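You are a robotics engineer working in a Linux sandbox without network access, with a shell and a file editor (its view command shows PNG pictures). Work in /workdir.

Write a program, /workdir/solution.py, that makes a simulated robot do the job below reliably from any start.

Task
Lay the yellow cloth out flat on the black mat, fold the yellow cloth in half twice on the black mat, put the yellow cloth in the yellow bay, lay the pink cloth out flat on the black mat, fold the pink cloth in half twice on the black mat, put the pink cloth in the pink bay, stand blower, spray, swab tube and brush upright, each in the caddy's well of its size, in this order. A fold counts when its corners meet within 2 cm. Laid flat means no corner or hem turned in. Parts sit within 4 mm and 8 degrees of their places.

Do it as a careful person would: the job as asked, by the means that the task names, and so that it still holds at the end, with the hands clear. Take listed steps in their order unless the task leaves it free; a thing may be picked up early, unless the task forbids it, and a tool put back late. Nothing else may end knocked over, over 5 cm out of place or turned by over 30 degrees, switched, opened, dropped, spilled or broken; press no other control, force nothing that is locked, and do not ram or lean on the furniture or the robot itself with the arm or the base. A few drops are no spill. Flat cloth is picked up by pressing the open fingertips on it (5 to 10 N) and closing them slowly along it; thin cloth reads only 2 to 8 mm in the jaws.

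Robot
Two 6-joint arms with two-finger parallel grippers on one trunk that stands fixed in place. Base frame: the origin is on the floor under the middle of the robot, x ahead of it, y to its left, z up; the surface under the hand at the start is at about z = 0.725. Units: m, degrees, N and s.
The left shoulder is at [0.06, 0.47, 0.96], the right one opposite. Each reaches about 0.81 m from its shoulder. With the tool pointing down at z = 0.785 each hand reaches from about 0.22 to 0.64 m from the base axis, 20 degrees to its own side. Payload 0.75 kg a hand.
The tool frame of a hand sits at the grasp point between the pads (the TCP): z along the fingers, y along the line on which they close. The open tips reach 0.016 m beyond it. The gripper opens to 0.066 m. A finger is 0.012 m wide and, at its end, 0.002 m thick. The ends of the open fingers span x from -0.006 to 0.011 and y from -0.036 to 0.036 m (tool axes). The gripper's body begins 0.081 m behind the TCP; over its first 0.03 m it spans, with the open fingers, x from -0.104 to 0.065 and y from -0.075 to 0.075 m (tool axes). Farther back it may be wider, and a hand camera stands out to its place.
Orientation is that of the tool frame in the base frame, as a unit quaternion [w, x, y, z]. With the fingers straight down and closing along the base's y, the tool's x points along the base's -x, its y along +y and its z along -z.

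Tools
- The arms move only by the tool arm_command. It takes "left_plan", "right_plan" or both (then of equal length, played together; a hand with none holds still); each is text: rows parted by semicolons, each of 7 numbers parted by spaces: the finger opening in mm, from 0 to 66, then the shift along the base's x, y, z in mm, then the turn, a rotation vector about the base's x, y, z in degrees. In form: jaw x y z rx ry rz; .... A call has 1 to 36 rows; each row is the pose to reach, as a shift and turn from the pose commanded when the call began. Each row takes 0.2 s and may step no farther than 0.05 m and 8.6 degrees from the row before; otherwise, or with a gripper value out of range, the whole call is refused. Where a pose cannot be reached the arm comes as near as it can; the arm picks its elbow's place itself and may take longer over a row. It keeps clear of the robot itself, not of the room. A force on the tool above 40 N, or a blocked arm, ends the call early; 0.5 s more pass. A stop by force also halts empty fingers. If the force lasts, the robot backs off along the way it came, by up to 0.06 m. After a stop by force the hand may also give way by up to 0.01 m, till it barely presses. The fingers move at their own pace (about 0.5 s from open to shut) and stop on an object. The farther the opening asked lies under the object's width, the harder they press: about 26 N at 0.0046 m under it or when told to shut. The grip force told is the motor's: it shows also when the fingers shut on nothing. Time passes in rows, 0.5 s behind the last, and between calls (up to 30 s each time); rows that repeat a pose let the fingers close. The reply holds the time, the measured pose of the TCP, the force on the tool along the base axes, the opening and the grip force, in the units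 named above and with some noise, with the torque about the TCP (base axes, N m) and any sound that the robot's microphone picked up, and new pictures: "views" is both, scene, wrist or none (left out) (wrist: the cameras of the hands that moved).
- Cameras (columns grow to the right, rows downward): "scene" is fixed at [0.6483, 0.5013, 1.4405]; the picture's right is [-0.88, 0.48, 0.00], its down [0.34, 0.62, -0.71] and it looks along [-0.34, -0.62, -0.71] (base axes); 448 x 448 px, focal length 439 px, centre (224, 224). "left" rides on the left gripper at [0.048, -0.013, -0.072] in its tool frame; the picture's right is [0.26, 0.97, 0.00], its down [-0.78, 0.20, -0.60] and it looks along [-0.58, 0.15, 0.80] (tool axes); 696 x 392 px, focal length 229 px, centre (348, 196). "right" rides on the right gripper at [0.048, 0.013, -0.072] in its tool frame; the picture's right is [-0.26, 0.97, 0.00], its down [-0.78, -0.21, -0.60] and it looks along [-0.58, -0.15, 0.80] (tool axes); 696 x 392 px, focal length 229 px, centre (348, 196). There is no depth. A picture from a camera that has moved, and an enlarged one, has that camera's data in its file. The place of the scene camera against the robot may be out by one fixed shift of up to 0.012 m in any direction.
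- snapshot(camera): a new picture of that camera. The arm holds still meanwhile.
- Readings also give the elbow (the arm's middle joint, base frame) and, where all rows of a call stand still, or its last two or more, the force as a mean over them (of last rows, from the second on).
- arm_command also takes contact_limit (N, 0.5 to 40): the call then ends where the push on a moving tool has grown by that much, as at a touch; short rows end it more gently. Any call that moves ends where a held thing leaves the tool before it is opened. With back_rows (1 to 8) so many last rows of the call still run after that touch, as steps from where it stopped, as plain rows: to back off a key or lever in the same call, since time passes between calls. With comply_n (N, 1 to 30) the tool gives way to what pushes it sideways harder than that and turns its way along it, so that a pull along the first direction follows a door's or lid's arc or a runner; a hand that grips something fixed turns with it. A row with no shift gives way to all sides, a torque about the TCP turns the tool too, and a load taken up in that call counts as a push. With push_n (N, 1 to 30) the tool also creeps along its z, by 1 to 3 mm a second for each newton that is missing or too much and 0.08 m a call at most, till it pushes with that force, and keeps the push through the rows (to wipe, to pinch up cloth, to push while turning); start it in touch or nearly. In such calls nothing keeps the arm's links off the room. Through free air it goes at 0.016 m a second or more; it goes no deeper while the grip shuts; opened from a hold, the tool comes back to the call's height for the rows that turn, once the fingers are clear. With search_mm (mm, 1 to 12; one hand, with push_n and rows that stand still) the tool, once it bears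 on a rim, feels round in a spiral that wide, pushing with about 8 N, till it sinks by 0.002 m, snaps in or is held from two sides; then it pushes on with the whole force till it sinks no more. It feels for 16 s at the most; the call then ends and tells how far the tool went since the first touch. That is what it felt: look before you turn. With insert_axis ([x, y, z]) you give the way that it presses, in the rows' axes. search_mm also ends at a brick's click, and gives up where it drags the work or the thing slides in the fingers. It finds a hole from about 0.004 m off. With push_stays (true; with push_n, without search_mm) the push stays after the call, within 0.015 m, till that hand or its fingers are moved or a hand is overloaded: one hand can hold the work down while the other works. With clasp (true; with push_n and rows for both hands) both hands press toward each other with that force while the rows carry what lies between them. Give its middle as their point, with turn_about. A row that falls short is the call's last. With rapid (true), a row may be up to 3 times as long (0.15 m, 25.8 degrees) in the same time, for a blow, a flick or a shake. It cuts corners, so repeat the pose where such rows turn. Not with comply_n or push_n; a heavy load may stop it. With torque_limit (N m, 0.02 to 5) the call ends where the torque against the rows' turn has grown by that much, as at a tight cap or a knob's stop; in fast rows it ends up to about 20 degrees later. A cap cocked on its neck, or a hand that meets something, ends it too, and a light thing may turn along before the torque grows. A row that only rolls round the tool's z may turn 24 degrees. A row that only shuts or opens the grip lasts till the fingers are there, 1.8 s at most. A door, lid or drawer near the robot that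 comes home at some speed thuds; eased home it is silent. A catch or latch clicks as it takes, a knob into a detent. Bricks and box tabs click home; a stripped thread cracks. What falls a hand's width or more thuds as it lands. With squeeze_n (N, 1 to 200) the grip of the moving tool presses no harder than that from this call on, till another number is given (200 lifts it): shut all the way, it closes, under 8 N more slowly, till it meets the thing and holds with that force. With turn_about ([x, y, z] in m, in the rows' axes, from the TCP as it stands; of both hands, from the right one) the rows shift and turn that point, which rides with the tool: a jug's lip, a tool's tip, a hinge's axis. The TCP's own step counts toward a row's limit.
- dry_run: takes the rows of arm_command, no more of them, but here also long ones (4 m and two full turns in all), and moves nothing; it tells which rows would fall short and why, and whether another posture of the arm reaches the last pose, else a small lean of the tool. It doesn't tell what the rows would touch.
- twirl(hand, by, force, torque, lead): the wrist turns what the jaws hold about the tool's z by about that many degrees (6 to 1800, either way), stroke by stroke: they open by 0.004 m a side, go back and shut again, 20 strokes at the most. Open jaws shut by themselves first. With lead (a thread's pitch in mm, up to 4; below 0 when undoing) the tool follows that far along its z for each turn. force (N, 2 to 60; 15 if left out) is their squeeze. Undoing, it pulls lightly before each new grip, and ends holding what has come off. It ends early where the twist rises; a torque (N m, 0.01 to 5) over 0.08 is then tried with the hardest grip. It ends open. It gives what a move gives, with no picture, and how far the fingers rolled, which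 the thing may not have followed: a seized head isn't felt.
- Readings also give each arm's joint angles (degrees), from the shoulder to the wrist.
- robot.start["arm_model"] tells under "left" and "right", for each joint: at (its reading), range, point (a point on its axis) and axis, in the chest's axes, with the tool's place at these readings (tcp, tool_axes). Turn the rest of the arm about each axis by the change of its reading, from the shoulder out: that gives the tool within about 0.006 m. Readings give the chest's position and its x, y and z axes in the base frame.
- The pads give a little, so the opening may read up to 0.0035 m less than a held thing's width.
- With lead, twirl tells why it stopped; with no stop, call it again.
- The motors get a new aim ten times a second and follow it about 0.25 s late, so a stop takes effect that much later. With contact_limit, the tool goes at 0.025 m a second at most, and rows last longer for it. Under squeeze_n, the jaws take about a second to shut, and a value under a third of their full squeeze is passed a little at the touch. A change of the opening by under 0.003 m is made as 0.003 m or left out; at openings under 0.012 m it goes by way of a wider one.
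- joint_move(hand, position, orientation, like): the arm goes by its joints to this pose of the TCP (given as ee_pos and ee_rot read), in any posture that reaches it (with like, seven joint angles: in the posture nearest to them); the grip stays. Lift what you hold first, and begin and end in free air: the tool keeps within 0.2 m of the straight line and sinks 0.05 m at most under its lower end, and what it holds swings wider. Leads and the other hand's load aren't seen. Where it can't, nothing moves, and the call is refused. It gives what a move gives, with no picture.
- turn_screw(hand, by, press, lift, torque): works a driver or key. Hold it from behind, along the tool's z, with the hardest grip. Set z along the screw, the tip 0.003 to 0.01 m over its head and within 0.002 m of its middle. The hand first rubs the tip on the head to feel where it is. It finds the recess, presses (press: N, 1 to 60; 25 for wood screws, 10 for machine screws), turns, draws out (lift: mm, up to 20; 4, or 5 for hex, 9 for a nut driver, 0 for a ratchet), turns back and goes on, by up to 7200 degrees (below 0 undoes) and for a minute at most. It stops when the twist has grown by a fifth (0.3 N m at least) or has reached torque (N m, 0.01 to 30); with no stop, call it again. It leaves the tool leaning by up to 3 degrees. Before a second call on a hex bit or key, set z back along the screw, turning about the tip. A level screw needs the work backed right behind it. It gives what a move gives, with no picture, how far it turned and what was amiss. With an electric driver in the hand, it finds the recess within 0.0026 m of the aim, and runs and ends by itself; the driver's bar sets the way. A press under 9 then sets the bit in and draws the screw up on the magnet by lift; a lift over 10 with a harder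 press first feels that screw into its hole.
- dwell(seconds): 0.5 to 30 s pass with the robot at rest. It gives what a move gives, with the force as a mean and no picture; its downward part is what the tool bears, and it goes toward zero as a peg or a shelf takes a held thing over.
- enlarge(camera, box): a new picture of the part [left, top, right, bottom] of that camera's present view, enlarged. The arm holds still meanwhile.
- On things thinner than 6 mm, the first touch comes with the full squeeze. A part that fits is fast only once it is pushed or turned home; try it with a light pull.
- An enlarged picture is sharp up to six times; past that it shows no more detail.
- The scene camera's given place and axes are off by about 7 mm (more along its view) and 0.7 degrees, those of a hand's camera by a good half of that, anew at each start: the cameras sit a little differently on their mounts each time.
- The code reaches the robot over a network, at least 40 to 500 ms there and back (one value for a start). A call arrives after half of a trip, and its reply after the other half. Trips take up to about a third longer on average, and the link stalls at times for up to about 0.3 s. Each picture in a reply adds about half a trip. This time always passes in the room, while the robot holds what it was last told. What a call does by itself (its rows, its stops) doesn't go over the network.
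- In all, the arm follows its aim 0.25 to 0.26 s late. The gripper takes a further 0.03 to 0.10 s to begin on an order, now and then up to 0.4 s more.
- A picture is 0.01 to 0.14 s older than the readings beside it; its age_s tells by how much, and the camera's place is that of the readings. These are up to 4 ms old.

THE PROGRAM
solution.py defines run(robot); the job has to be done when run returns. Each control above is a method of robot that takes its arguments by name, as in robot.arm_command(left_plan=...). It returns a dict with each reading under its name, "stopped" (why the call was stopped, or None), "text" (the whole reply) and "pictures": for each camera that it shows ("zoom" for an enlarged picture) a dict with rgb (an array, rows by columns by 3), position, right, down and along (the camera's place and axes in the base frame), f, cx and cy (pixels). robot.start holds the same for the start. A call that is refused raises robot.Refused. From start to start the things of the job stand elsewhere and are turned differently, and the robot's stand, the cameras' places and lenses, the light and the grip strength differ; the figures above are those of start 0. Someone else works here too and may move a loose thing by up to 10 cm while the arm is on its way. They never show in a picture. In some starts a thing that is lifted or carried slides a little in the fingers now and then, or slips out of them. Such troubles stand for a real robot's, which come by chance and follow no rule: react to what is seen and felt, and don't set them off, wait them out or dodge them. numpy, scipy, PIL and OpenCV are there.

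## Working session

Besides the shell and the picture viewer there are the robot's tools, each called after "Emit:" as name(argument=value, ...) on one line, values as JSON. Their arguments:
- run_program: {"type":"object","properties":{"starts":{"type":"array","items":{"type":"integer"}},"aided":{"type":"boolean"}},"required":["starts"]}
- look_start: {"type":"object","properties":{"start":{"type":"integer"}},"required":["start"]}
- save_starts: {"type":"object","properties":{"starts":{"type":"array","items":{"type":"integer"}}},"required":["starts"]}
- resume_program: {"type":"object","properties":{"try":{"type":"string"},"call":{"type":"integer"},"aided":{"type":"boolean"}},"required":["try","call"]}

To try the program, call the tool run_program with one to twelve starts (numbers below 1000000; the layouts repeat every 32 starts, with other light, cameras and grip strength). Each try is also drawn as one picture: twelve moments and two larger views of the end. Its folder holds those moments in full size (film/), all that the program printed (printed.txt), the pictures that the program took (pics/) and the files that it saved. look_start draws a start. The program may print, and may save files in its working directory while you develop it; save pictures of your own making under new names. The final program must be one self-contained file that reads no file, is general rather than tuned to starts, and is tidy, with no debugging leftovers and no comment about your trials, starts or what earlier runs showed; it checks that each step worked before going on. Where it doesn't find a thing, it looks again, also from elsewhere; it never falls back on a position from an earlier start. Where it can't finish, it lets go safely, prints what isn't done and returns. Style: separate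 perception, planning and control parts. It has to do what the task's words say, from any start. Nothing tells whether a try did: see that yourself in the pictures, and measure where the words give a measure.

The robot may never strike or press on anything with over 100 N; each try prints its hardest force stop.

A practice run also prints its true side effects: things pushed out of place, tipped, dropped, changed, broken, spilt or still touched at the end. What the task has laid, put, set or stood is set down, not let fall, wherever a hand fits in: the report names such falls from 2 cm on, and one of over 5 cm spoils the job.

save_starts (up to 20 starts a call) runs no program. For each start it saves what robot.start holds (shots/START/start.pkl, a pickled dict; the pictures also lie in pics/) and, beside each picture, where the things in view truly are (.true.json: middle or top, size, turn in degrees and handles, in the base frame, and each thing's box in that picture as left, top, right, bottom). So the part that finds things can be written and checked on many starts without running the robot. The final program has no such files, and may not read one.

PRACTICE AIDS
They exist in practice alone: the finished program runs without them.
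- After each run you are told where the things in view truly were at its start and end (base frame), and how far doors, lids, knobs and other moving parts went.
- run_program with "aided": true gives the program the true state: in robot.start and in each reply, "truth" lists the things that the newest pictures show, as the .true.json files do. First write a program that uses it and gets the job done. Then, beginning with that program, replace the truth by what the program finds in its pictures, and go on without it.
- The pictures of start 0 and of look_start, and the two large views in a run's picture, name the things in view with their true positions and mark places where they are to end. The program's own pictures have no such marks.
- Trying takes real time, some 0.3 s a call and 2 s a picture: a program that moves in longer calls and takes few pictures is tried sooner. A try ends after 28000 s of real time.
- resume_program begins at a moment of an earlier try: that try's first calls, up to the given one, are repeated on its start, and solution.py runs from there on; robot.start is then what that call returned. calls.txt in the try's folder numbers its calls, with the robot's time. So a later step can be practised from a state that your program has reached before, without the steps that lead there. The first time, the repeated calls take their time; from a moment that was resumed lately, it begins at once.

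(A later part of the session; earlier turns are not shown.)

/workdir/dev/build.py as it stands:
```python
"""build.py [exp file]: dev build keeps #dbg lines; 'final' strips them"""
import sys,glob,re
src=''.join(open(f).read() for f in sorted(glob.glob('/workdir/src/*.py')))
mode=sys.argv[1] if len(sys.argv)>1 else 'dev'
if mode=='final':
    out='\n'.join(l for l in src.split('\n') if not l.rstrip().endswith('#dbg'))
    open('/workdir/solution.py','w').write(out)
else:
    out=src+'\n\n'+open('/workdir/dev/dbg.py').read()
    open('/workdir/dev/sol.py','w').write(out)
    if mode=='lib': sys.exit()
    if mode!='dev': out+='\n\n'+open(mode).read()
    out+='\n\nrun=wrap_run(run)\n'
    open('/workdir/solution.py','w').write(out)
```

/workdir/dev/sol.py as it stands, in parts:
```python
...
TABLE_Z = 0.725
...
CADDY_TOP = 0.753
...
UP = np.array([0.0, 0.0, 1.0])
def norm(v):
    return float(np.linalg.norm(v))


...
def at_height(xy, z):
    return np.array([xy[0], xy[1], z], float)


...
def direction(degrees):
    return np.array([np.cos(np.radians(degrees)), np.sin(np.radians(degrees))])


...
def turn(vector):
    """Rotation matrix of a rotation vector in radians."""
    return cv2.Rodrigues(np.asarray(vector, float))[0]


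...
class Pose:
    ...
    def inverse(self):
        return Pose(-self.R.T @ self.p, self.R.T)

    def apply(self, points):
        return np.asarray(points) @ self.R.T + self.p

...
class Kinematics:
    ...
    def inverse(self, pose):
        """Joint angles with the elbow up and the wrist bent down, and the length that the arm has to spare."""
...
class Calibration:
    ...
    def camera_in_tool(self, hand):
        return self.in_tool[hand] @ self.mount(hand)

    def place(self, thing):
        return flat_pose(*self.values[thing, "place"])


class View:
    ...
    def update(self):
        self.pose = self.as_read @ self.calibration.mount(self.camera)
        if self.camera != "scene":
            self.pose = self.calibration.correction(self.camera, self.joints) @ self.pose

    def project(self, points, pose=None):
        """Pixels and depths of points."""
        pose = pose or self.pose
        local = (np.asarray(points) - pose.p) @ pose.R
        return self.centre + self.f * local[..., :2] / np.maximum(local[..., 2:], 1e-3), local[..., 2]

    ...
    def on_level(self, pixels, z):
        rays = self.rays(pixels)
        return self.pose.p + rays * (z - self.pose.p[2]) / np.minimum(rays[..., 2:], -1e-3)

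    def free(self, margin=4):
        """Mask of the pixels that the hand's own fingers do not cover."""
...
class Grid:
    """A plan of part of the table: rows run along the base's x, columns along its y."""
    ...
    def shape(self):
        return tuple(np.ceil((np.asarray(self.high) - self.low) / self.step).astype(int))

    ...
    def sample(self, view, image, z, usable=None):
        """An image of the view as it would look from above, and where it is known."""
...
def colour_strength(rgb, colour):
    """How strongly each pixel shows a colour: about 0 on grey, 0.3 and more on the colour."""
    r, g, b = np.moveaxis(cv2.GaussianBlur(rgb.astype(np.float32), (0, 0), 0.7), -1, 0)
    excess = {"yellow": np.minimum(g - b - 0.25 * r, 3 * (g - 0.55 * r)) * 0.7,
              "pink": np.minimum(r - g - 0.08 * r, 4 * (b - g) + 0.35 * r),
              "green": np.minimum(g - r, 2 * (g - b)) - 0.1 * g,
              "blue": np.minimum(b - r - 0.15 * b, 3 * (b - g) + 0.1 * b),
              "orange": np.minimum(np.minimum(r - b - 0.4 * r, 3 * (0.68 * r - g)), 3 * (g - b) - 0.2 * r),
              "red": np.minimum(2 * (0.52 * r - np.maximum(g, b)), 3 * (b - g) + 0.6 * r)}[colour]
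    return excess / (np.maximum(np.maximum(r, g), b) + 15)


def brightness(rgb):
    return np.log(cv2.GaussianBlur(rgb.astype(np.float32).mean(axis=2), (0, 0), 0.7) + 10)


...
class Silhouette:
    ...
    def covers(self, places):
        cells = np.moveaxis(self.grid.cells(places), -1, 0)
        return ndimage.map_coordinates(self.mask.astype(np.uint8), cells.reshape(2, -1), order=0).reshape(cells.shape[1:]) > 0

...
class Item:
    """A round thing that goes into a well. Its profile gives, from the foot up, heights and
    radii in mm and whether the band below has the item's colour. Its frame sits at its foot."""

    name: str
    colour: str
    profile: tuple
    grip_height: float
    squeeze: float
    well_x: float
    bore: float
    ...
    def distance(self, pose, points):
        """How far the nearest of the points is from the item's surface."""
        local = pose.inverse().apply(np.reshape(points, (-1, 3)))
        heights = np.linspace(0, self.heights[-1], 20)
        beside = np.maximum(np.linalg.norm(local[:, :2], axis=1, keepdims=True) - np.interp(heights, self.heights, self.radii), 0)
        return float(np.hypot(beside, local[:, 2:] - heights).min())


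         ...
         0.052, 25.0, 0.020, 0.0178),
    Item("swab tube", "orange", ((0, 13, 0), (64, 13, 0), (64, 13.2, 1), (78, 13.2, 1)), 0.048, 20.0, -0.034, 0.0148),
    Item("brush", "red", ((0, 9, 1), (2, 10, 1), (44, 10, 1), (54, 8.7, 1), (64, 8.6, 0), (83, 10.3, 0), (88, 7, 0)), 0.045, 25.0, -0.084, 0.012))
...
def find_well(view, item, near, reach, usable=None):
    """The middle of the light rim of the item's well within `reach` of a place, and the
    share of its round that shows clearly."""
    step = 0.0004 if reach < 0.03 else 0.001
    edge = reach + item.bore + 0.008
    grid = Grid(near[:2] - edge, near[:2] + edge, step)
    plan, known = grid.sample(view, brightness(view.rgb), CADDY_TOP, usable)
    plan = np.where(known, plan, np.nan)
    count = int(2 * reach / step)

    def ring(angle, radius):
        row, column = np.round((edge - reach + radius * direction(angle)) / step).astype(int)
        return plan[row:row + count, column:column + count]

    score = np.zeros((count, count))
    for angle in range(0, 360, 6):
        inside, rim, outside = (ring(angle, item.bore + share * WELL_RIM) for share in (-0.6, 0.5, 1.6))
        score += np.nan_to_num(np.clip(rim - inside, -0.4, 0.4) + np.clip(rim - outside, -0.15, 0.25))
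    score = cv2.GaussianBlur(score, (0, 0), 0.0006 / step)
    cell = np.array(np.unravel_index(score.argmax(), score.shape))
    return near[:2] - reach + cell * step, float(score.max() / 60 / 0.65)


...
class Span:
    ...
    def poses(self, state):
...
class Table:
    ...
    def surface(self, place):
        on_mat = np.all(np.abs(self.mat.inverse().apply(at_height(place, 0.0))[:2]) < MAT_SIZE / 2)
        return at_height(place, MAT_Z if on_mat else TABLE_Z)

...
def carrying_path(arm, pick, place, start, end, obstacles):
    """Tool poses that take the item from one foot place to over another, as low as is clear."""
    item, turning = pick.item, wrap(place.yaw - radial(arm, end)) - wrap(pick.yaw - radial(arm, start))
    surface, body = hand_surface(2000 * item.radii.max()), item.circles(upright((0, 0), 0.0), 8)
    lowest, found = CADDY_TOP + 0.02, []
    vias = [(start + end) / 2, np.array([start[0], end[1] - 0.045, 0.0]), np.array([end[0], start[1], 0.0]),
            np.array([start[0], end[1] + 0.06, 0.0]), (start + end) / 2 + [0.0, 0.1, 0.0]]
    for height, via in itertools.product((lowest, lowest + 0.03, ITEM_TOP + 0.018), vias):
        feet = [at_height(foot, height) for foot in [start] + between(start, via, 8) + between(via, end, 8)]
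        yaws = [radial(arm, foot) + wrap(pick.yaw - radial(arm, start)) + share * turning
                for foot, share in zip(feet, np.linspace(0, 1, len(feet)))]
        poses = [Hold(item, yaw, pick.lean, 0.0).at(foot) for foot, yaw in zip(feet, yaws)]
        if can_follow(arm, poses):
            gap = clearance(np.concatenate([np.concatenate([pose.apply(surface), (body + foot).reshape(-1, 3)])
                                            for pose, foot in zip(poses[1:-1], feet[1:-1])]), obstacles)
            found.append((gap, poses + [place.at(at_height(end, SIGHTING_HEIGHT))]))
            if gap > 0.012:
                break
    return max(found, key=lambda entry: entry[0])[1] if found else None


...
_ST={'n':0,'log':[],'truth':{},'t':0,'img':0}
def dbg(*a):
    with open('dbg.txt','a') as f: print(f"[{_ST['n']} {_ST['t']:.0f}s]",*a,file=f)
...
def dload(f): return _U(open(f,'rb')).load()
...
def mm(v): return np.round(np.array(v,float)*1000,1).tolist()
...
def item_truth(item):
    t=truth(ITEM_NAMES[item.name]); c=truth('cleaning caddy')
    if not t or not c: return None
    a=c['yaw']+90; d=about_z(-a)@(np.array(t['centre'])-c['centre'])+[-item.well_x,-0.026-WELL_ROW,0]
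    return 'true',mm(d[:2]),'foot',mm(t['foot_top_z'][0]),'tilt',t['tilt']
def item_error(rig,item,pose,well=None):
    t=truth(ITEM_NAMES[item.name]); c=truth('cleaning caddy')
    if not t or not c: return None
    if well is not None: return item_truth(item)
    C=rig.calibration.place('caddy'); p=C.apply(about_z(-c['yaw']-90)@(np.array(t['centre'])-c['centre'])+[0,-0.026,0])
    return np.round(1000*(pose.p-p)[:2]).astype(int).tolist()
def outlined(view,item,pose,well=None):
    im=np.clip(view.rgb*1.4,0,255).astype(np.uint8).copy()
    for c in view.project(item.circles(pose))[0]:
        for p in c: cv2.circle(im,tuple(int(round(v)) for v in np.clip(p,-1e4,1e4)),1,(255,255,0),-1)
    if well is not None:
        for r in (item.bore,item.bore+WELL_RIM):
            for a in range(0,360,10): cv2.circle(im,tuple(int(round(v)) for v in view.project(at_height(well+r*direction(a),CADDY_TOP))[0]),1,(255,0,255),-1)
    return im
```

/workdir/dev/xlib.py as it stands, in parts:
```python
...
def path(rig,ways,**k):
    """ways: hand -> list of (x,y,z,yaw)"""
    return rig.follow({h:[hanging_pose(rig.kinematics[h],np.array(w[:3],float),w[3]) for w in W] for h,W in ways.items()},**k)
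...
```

View /workdir/view/a.png

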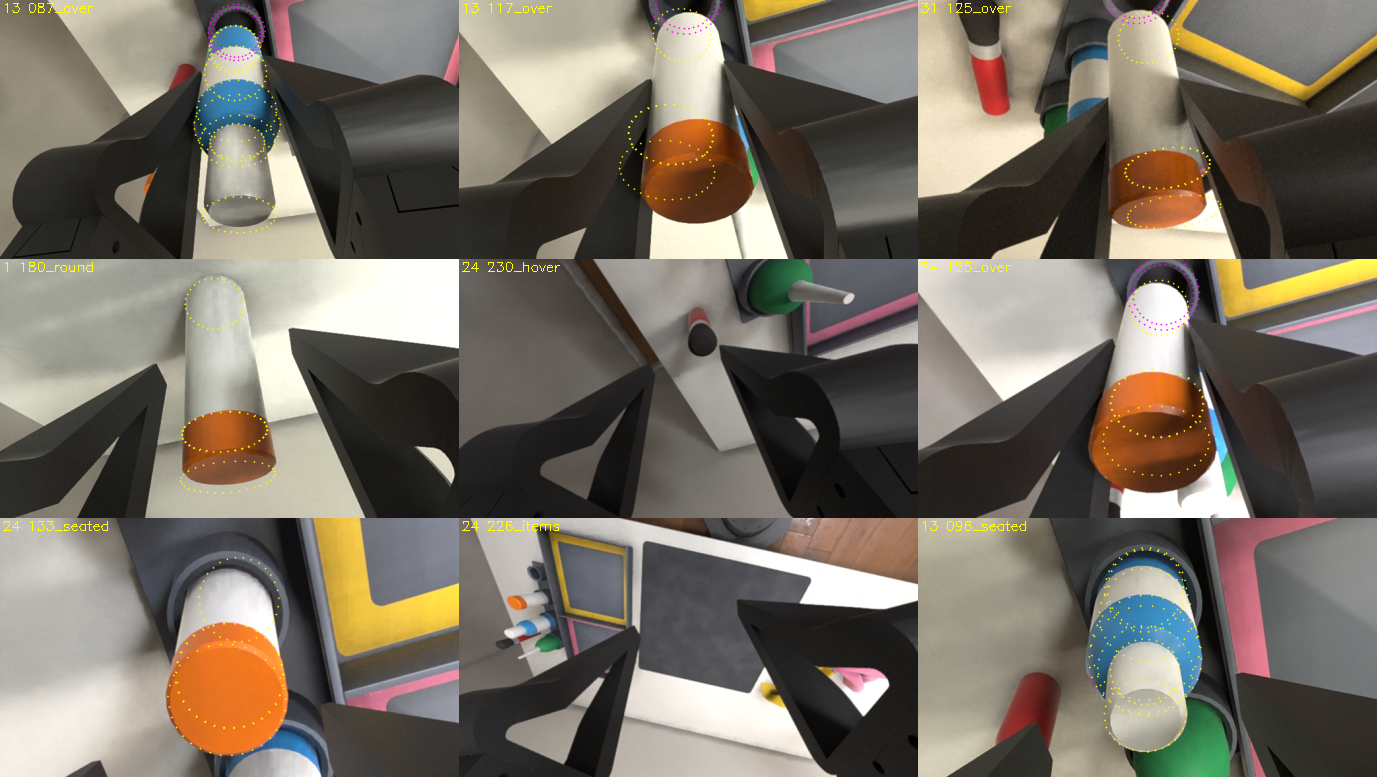

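```bash
cd /workdir && python3 - <<'E'
p='src/b_perception.py'; s=open(p).read()
s=s.replace('''"red": np.minimum(2 * (0.52 * r - np.maximum(g, b)), 3 * (b - g) + 0.6 * r)}''','''"red": np.minimum(1.5 * (0.64 * r - np.maximum(g, b)), 3 * (b - g) + 0.6 * r)}''')
open(p,'w').write(s)
E
cat > src/b_perception3.py <<'E'


# --------------------------------------------------------------------------------------
# Perception: the cleaning tools and their wells
# --------------------------------------------------------------------------------------
@dataclass(frozen=True)
class Item:
    """A round thing that goes into a well. Its profile gives, from the foot up, heights and
    radii in mm and the colour of the band below. Its frame sits at its foot."""

    name: str
    colour: str
    profile: tuple
    grip_height: float
    squeeze: float
    well_x: float
    bore: float

    @property
    def heights(self):
        return np.array([height for height, _, _ in self.profile]) / 1000

    @property
    def radii(self):
        return np.array([radius for _, radius, _ in self.profile]) / 1000

    @property
    def colour_height(self):
        lengths = np.diff(self.heights) * [colour == self.colour for _, _, colour in self.profile[1:]]
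        return float(np.average(self.heights[1:] - np.diff(self.heights) / 2, weights=lengths))

    def circles(self, count=32):
        ring = np.array([at_height(direction(angle), 0.0) for angle in np.arange(count) * 360 / count])
        return self.radii[:, None, None] * ring + self.heights[:, None, None] * UP

    def distance(self, pose, points):
        """How far the nearest of the points is from the item's surface."""
        local = pose.inverse().apply(np.reshape(points, (-1, 3)))
        heights = np.linspace(0, self.heights[-1], 20)
        beside = np.maximum(np.linalg.norm(local[:, :2], axis=1, keepdims=True) - np.interp(heights, self.heights, self.radii), 0)
        return float(np.hypot(beside, local[:, 2:] - heights).min())


ITEMS = (
    Item("blower", "green", ((0, 16.5, ""), (4, 18, "green"), (12, 19, "green"), (37, 19, "green"), (51, 17, "green"),
                             (60, 11.5, "green"), (65, 6, "green"), (104, 2, "white")), 0.042, 12.0, 0.077, 0.0208),
    Item("spray", "blue", ((0, 15, ""), (2, 16, "blue"), (32, 16, "blue"), (63, 16, "white"), (72, 16, "blue"),
                           (79, 13, "blue"), (79, 9.5, "blue"), (102, 9.5, "white"), (104, 8, "white")), 0.052, 25.0, 0.020, 0.0178),
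    Item("swab tube", "orange", ((0, 13, ""), (64, 13, "white"), (78, 13, "orange")), 0.048, 20.0, -0.034, 0.0148),
    Item("brush", "red", ((0, 9, ""), (2, 10, "red"), (44, 10, "red"), (54, 8.7, "red"), (64, 8.6, "grey"),
                          (83, 10.3, "black"), (88, 7, "black")), 0.045, 25.0, -0.084, 0.012))
WELL_ROW = -0.110
WELL_FLOOR = 0.729
WELL_RIM = 0.003


def upright(place, z):
    return Pose(at_height(place, z), np.eye(3))


class Figure:
    """How an item at a pose would look in a view: its bands as polygons, the nearest last."""

    def __init__(self, view, item, pose):
        circles, eye = item.circles(), pose.inverse().apply(view.pose.p)
        pixels = np.clip(view.project(pose.apply(circles))[0], -5e3, 5e3)
        self.bands = []
        for k in sorted(range(1, len(circles)), key=lambda k: -abs(item.heights[k - 1:k + 1].mean() - eye[2])):
            points, flat = np.concatenate(circles[k - 1:k + 1]), np.concatenate(pixels[k - 1:k + 1])
            hull = cv2.convexHull(flat.astype(np.float32), returnPoints=False)[:, 0]
            sides = np.roll(flat[hull], -1, axis=0) - flat[hull]
            normals = sides[:, ::-1] * [1, -1] / (np.linalg.norm(sides, axis=1, keepdims=True) + 1e-9)
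            self.bands.append((item.profile[k][2], points[hull], flat[hull], normals))

    def colours_at(self, pixels):
        colours = np.full(len(pixels), "", dtype=object)
        for colour, _, corners, normals in self.bands:
            colours[(pixels @ normals.T < (corners * normals).sum(axis=1)).all(axis=1)] = colour
        return colours

    def edges(self):
        """Points in the item's frame at which its colour changes, and the normals there in the picture."""
        found = []
        for colour, points, corners, normals in self.bands:
            sides = np.linalg.norm(np.roll(corners, -1, axis=0) - corners, axis=1)
            run = np.concatenate([[0], np.cumsum(sides)])
            side, share = np.divmod(np.interp(np.linspace(0, run[-1], 90, endpoint=False), run, np.arange(len(run))), 1)
            side, share = side.astype(int) % len(sides), share[:, None]
            spatial, flat = ((1 - share) * ends[side] + share * ends[(side + 1) % len(sides)] for ends in (points, corners))
            shown = (self.colours_at(flat - 0.3 * normals[side]) == colour) & (self.colours_at(flat + 0.3 * normals[side]) != colour)
            found.append(np.hstack([spatial, normals[side]])[shown])
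        return np.hsplit(np.concatenate(found), [3])

    def mask(self, shape, colour=None, margin=0):
        """The pixels that it covers, or that show one of its colours."""
        covered = np.zeros(shape[:2], np.uint8)
        for band, _, corners, _ in self.bands:
            cv2.fillConvexPoly(covered, np.round(corners).astype(np.int32), int(colour in (None, band)))
        return cv2.dilate(covered, np.ones((2 * margin + 1,) * 2, np.uint8)) > 0


class ItemFinder:
    """Fits items to the edges in one view. `usable` marks the pixels that nothing else covers."""

    def __init__(self, view, usable=None):
        self.view, self.usable = view, view.free(5) if usable is None else usable
        self.tones = np.log(cv2.GaussianBlur(view.rgb.astype(np.float32), (0, 0), 0.9) + 18)

    def contrast(self, pixels, normals, gap=1.5):
        """The change of tone across each of the pixels; NaN where it cannot be seen."""
        sides = [(pixels + way * gap * normals).astype(np.float32) for way in (-1, 1)]
        before, after = (cv2.remap(self.tones, side, None, cv2.INTER_LINEAR) for side in sides)
        seen = np.all([cv2.remap(self.usable.astype(np.uint8), side, None, cv2.INTER_NEAREST) for side in sides], axis=0)
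        return np.where(seen, np.linalg.norm(after - before, axis=-1), np.nan)

    def best_of(self, item, poses):
        """Of poses that are much alike, the one whose outline lies most on edges."""
        points, normals = Figure(self.view, item, poses[len(poses) // 2]).edges()
        pixels = np.array([self.view.project(pose.apply(points))[0] for pose in poses])
        return poses[np.nansum(np.minimum(self.contrast(pixels, normals, 2.5), 0.5) - 0.1, axis=1).argmax()]

    def refine(self, item, guess, spread):
        """Draws the outline on to the nearest edges. `spread` says how far the item may shift
        and turn about its grip, in its own axes."""
        pivot, scaled = Pose(item.grip_height * UP, np.eye(3)), np.zeros(6)

        def pose_of(change):
            return guess @ pivot @ Pose((change * spread)[:3], turn((change * spread)[3:])) @ pivot.inverse()

        for reach in (7, 4, 2.5):
            points, normals = Figure(self.view, item, pose_of(scaled)).edges()
            pixels, steps = self.view.project(pose_of(scaled).apply(points))[0], np.arange(-reach, reach + 0.1, 0.25)
            contrast = np.nan_to_num(self.contrast(pixels + steps[:, None, None] * normals, normals))
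            peak = contrast.argmax(axis=0)
            trust = np.clip(contrast.max(axis=0) / 0.3, 0, 1) * (peak > 0) * (peak < len(steps) - 1)
            pixels = pixels + steps[peak, None] * normals
            for _ in range(3):
                miss, *moved = (((self.view.project(pose_of(scaled + step).apply(points))[0] - pixels) * normals).sum(axis=1)
                                for step in (0.0, *1e-3 * np.eye(6)))
                weight = 0.4 * trust / np.hypot(1, miss / (reach / 3))
                slope = (np.array(moved) - miss).T / 1e-3 * weight[:, None]
                scaled = scaled - np.linalg.solve(slope.T @ slope + np.eye(6), slope.T @ (miss * weight) + scaled)
        return pose_of(scaled)

    def match(self, item, pose):
        """From 0 to 1: how much of the outline lies on edges, and of the coloured part shows its colour."""
        figure = Figure(self.view, item, pose)
        points, normals = figure.edges()
        pixels = self.view.project(pose.apply(points))[0]
        on, *beside = self.contrast(pixels + np.array([0, -3.5, 3.5])[:, None, None] * normals, normals)
        coloured = colour_strength(self.view.rgb, item.colour)[figure.mask(self.usable.shape, item.colour) & self.usable]
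        if len(coloured) < 20 or np.isfinite(on).mean() < 0.4:
            return 0.0
        sharp = (on > 0.06) & (on > np.nan_to_num(np.fmin(*beside)) * 1.3)
        return float(min(sharp[np.isfinite(on)].mean(), 1.25 * (coloured > 0.04).mean()))

    def standing_near(self, item, place, reach, z=TABLE_Z):
        """The upright item within reach of a place, and how well it matches."""
        steps = np.linspace(-reach, reach, 21)
        pose = self.best_of(item, [upright(place[:2] + shift, z) for shift in itertools.product(steps, steps)])
        pose = self.refine(item, pose, np.array([0.005, 0.005, 0, 0, 0, 0]))
        return pose, self.match(item, pose)

    def held_near(self, item, guess, tool):
        """The item in the fingers, where it may have slid and swung, and how well it matches."""
        pivot, closing = Pose(item.grip_height * UP, np.eye(3)), guess.R.T @ tool.R[:, 1]
        pose = self.best_of(item, [guess @ pivot @ Pose(slide * UP, turn(swing * closing)) @ pivot.inverse()
                                   for slide in np.linspace(-0.016, 0.016, 21) for swing in np.linspace(-0.3, 0.3, 25)])
        pose = self.refine(item, self.refine(item, pose, np.array([3, 3, 4, 40, 40, 0]) / 1000), np.array([1, 1, 2, 20, 20, 0]) / 1000)
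        return pose, self.match(item, pose)

    def patches(self, item):
        """Where the largest patches of the item's colour lie in the picture. Dark brown does not pass for orange."""
        red = self.view.rgb[..., 0]
        lit = red > (item.colour == "orange") * 0.4 * np.percentile(red, 97)
        patches, _ = ndimage.label((colour_strength(self.view.rgb, item.colour) > 0.2) & lit & self.usable)
        sizes = np.bincount(patches.ravel())[1:]
        return [np.argwhere(patches == 1 + k).mean(axis=0)[::-1] for k in np.argsort(-sizes)[:3] if sizes[k] >= 25]

    def standing(self, item):
        """The upright item anywhere on the table, and how well it matches."""
        places = [self.view.on_level(patch, TABLE_Z + item.colour_height) for patch in self.patches(item)]
        found = [self.standing_near(item, place, 0.025) for place in places if 0.1 < place[0] < 0.9 and abs(place[1]) < 0.85]
        return max(found, key=lambda entry: entry[1], default=(None, 0.0))


def find_well(view, item, near, reach, usable=None):
    """The middle of the light rim of the item's well within `reach` of a place, and the
    share of its round that shows clearly."""
    step = 0.0004 if reach < 0.03 else 0.001
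    edge = reach + item.bore + 0.008
    grid = Grid(near[:2] - edge, near[:2] + edge, step)
    plan, known = grid.sample(view, brightness(view.rgb), CADDY_TOP, usable)
    plan = np.where(known, plan, np.nan)
    count = int(2 * reach / step)

    def ring(angle, radius):
        row, column = np.round((edge - reach + radius * direction(angle)) / step).astype(int)
        return plan[row:row + count, column:column + count]

    score = np.zeros((count, count))
    for angle in range(0, 360, 6):
        inside, rim, outside = (ring(angle, item.bore + share * WELL_RIM) for share in (-0.6, 0.5, 1.6))
        score += np.nan_to_num(np.clip(rim - inside, -0.4, 0.4) + np.clip(rim - outside, -0.15, 0.25))
    score = cv2.GaussianBlur(score, (0, 0), 0.0006 / step)
    cell = np.array(np.unravel_index(score.argmax(), score.shape))
    return near[:2] - reach + cell * step, float(score.max() / 60 / 0.65)
E
sed -i 's/item.circles(upright((0, 0), 0.0), 8)/item.circles(8)/' src/c_planning3.py
python3 - <<'E'
p='/workdir/dev/dbg.py'; s=open(p).read()
s=s.replace("""    for c in view.project(item.circles(pose))[0]:
        for p in c: cv2.circle""","""    if pose is not None:
        for p in view.project(pose.apply(Figure(view,item,pose).edges()[0]))[0]: cv2.circle""")
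open(p,'w').write(s)
E
python3 dev/build.py lib; cat > dev/t8.py <<'E'
import sys,pickle,glob; sys.path.insert(0,'/workdir/dev')
from sol import *
ims=[]
for f in sorted(glob.glob('runs/047*/d/*_over.pkl')):
    v,guess,well,T=dload(f)[:4]; it=min(ITEMS,key=lambda i:abs(v.calibration.place('caddy').inverse().apply(at_height(well,0))[0]-i.well_x))
    F=ItemFinder(v); tool=v.pose@v.calibration.camera_in_tool('right').inverse(); t=time.time()
    pose,m=F.held_near(it,guess,tool); t=time.time()-t
    pv=Pose(it.grip_height*UP,np.eye(3)); g2=guess@pv@Pose(np.array([0.001,0,0.009]),turn(0.15*guess.R.T@tool.R[:,1]))@pv.inverse(); p2,m2=F.held_near(it,g2,tool)
    w,c=find_well(v,it,well,0.012,v.free(2)&~Figure(v,it,pose).mask(v.rgb.shape,margin=2)); _ST['truth'].update(T)
    print(f[14:20],it.name,'%.2f %.2f'%(m,c),'slid',mm(pose.p-guess.p),'tilt',np.round(57.3*pose.R[:2,2],1),'off',mm(pose.p-at_height(w,CADDY_TOP)),item_truth(it)[1::2],'| again %.2f'%m2,mm(p2.p-pose.p),'%.1fs'%t)
    ims.append(cv2.resize(outlined(v,it,pose,w),None,fx=0.6,fy=0.6,interpolation=cv2.INTER_AREA)[:,70:-70])
while len(ims)%5: ims.append(ims[0]*0)
cv2.imwrite('view/a.png',np.vstack([np.hstack(ims[i:i+5]) for i in range(0,len(ims),5)])[...,::-1])
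class R: pass
for f in sorted(glob.glob('runs/047*/d/04[357]_items.pkl'))+sorted(glob.glob('runs/045*/d/*.pkl'))+sorted(glob.glob('runs/044_start[23]/d/*f[13].pkl')):
    v,T=dload(f); _ST['truth'].update(T); r=R(); r.calibration=v.calibration; F=ItemFinder(v); t=time.time()
    print(f[5:24],[(i.name[:2],round(m,2),p and item_error(r,i,p)) for i in ITEMS for p,m in [F.standing(i)] if p],'%.1fs'%(time.time()-t))
E
python3 dev/t8.py
```

```text
Traceback (most recent call last):
  File "/workdir/dev/t8.py", line 9, in <module>
    w,c=find_well(v,it,well,0.012,v.free(2)&~Figure(v,it,pose).mask(v.rgb.shape,margin=2)); _ST['truth'].update(T)
                                                                                            ^^^
NameError: name '_ST' is not defined
```

View /workdir/view/a.png

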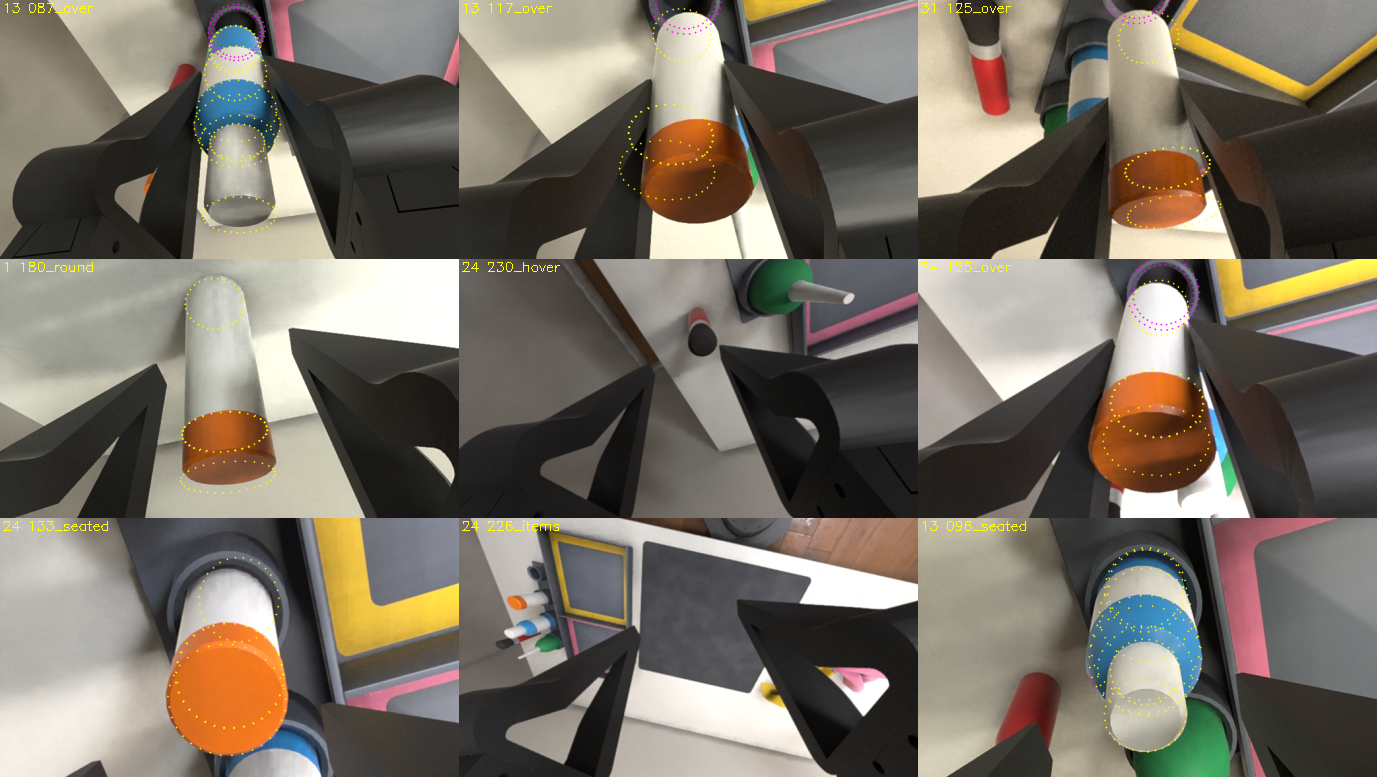

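```bash
cd /workdir && sed -i 's/^from sol import \*/from sol import *\nfrom sol import _ST/' dev/t8.py && python3 dev/t8.py
```

```text
1/d/06 blower 0.93 0.36 slid [0.1, 0.2, -4.5] tilt [1.9 0.1] off [4.7, -3.0, 24.2] ([5.0, -4.0], 783.0, 0) | again 0.74 [-1.1, -1.4, 0.7] 0.1s
1/d/10 spray 1.00 0.38 slid [-2.4, 1.0, -0.6] tilt [ 1.3 -0.2] off [-1.7, -2.0, 27.4] ([-1.0, -3.0], 781.0, 0) | again 1.00 [0.0, -0.0, -0.0] 0.1s
13/d/0 blower 0.67 0.09 slid [-7.9, 1.8, -14.9] tilt [11.6 -1.4] off [-9.1, -8.4, 11.3] ([0.0, -1.0], 780.0, 0) | again 0.68 [-6.6, -0.2, 11.7] 0.1s
13/d/0 spray 0.71 0.11 slid [-10.1, 3.9, 0.3] tilt [ 8.8 -1.3] off [-8.5, -9.2, 27.9] ([-1.0, -3.0], 781.0, 0) | again 0.71 [0.5, -0.0, -2.6] 0.1s
13/d/1 swab tube 0.90 0.19 slid [-1.9, 2.3, -2.2] tilt [ 1.1 -0.3] off [4.7, -0.9, 33.9] ([3.0, -1.0], 788.0, 1) | again 0.90 [-0.0, 0.0, 0.0] 0.1s
24/d/0 blower 0.93 0.27 slid [-0.1, -0.3, -3.3] tilt [ 2.5 -2.6] off [5.2, -4.5, 30.6] ([5.0, -2.0], 786.0, 1) | again 0.93 [0.0, -0.0, 0.0] 0.1s
24/d/0 spray 1.00 0.46 slid [-1.6, 1.2, 1.2] tilt [ 1.1 -0.3] off [1.0, -3.0, 29.8] ([1.0, -5.0], 782.0, 0) | again 1.00 [-0.0, -0.0, -0.0] 0.1s
24/d/1 swab tube 0.00 0.30 slid [0.2, 0.6, 0.4] tilt [ 1.4 -0.2] off [-2.1, -2.3, 25.3] ([-2.0, -3.0], 779.0, 0) | again 0.00 [-0.7, 0.4, 3.3] 0.1s
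31/d/0 blower 0.64 0.11 slid [-8.5, 2.8, -14.0] tilt [11.  -0.7] off [-7.3, -2.5, 14.7] ([2.0, -4.0], 782.0, 1) | again 0.71 [0.7, -0.9, 13.2] 0.1s
31/d/0 spray 0.62 0.20 slid [-8.1, 3.3, -2.7] tilt [10.9 -2.5] off [-7.7, -1.9, 27.5] ([-3.0, -4.0], 783.0, 0) | again 1.00 [5.4, -1.3, 2.1] 0.1s
31/d/1 swab tube 1.00 0.14 slid [-2.4, 0.4, -1.1] tilt [2.4 1.1] off [1.6, -1.6, 36.7] ([1.0, -3.0], 790.0, 0) | again 1.00 [-0.0, -0.0, -0.0] 0.1s
047_start1/d/047_it [('bl', 0.98, [-1, 2]), ('sp', 1.0, [0, 1]), ('sw', 0.86, [1, 2]), ('br', 0.88, [1, 2])] 0.4s
047_start13/d/043_i [('bl', 1.0, [1, 2]), ('sp', 1.0, [1, 2]), ('sw', 0.92, [0, 2]), ('br', 0.88, [1, 2])] 0.4s
047_start13/d/045_i [('bl', 0.0, [0, 1]), ('sp', 0.88, [0, 1]), ('sw', 0.93, [0, 1])] 0.3s
047_start13/d/047_i [('sw', 1.0, [0, 1])] 0.1s
047_start24/d/043_i [('bl', 1.0, [1, 2]), ('sp', 0.95, [1, 3]), ('sw', 1.0, [1, 1]), ('br', 0.81, [3, 2])] 0.4s
047_start24/d/045_i [('bl', 0.96, [0, 1]), ('sp', 0.86, [0, 2]), ('br', 0.61, [1, 1])] 0.3s
047_start24/d/047_i [('bl', 0.99, [0, 0]), ('sp', 0.97, [-2, -1]), ('sw', 0.94, [-3, -1]), ('br', 0.9, [-1, -1])] 0.4s
047_start31/d/043_i [('bl', 0.92, [0, 2]), ('sp', 0.8, [0, 2]), ('sw', 0.9, [2, 2]), ('br', 0.89, [0, 2])] 0.3s
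047_start31/d/045_i [('bl', 1.0, [-1, 1]), ('sp', 0.0, [5, -4]), ('sw', 0.9, [0, 2]), ('br', 0.82, [-1, 2])] 0.3s
047_start31/d/047_i [('sw', 0.95, [0, 1]), ('br', 0.79, [-1, 1])] 0.2s
045_start0/d/043_sa [('bl', 0.99, [0, 1]), ('sp', 0.81, [0, 3]), ('br', 0.0, [0, 5])] 0.4s
045_start0/d/044_ss [('bl', 0.99, [0, 1]), ('sp', 0.81, [0, 4]), ('br', 0.89, [0, 0])] 0.4s
045_start0/d/046_sd [('bl', 0.94, [1, 3]), ('sp', 0.02, [-4, 53]), ('sw', 0.71, [1, -2]), ('br', 0.95, [0, 1])] 0.4s
045_start0/d/047_ss [('sp', 0.0, [44, 16]), ('sw', 0.71, [-1, 3]), ('br', 0.94, [0, 1])] 0.4s
044_start2/d/047_f1 [('bl', 0.99, [2, -1]), ('sp', 0.95, [5, -3]), ('sw', 0.78, [11, 0]), ('br', 0.86, [7, -3])] 0.5s
044_start2/d/053_f3 [('br', 0.99, [0, 0])] 0.1s
044_start3/d/047_f1 [('bl', 0.99, [4, -3]), ('sp', 0.94, [14, -4]), ('sw', 0.82, [7, -4]), ('br', 0.64, [18, -6])] 0.4s
044_start3/d/053_f3 [('sp', 0.99, [0, 0]), ('br', 0.98, [1, 1])] 0.3s
```

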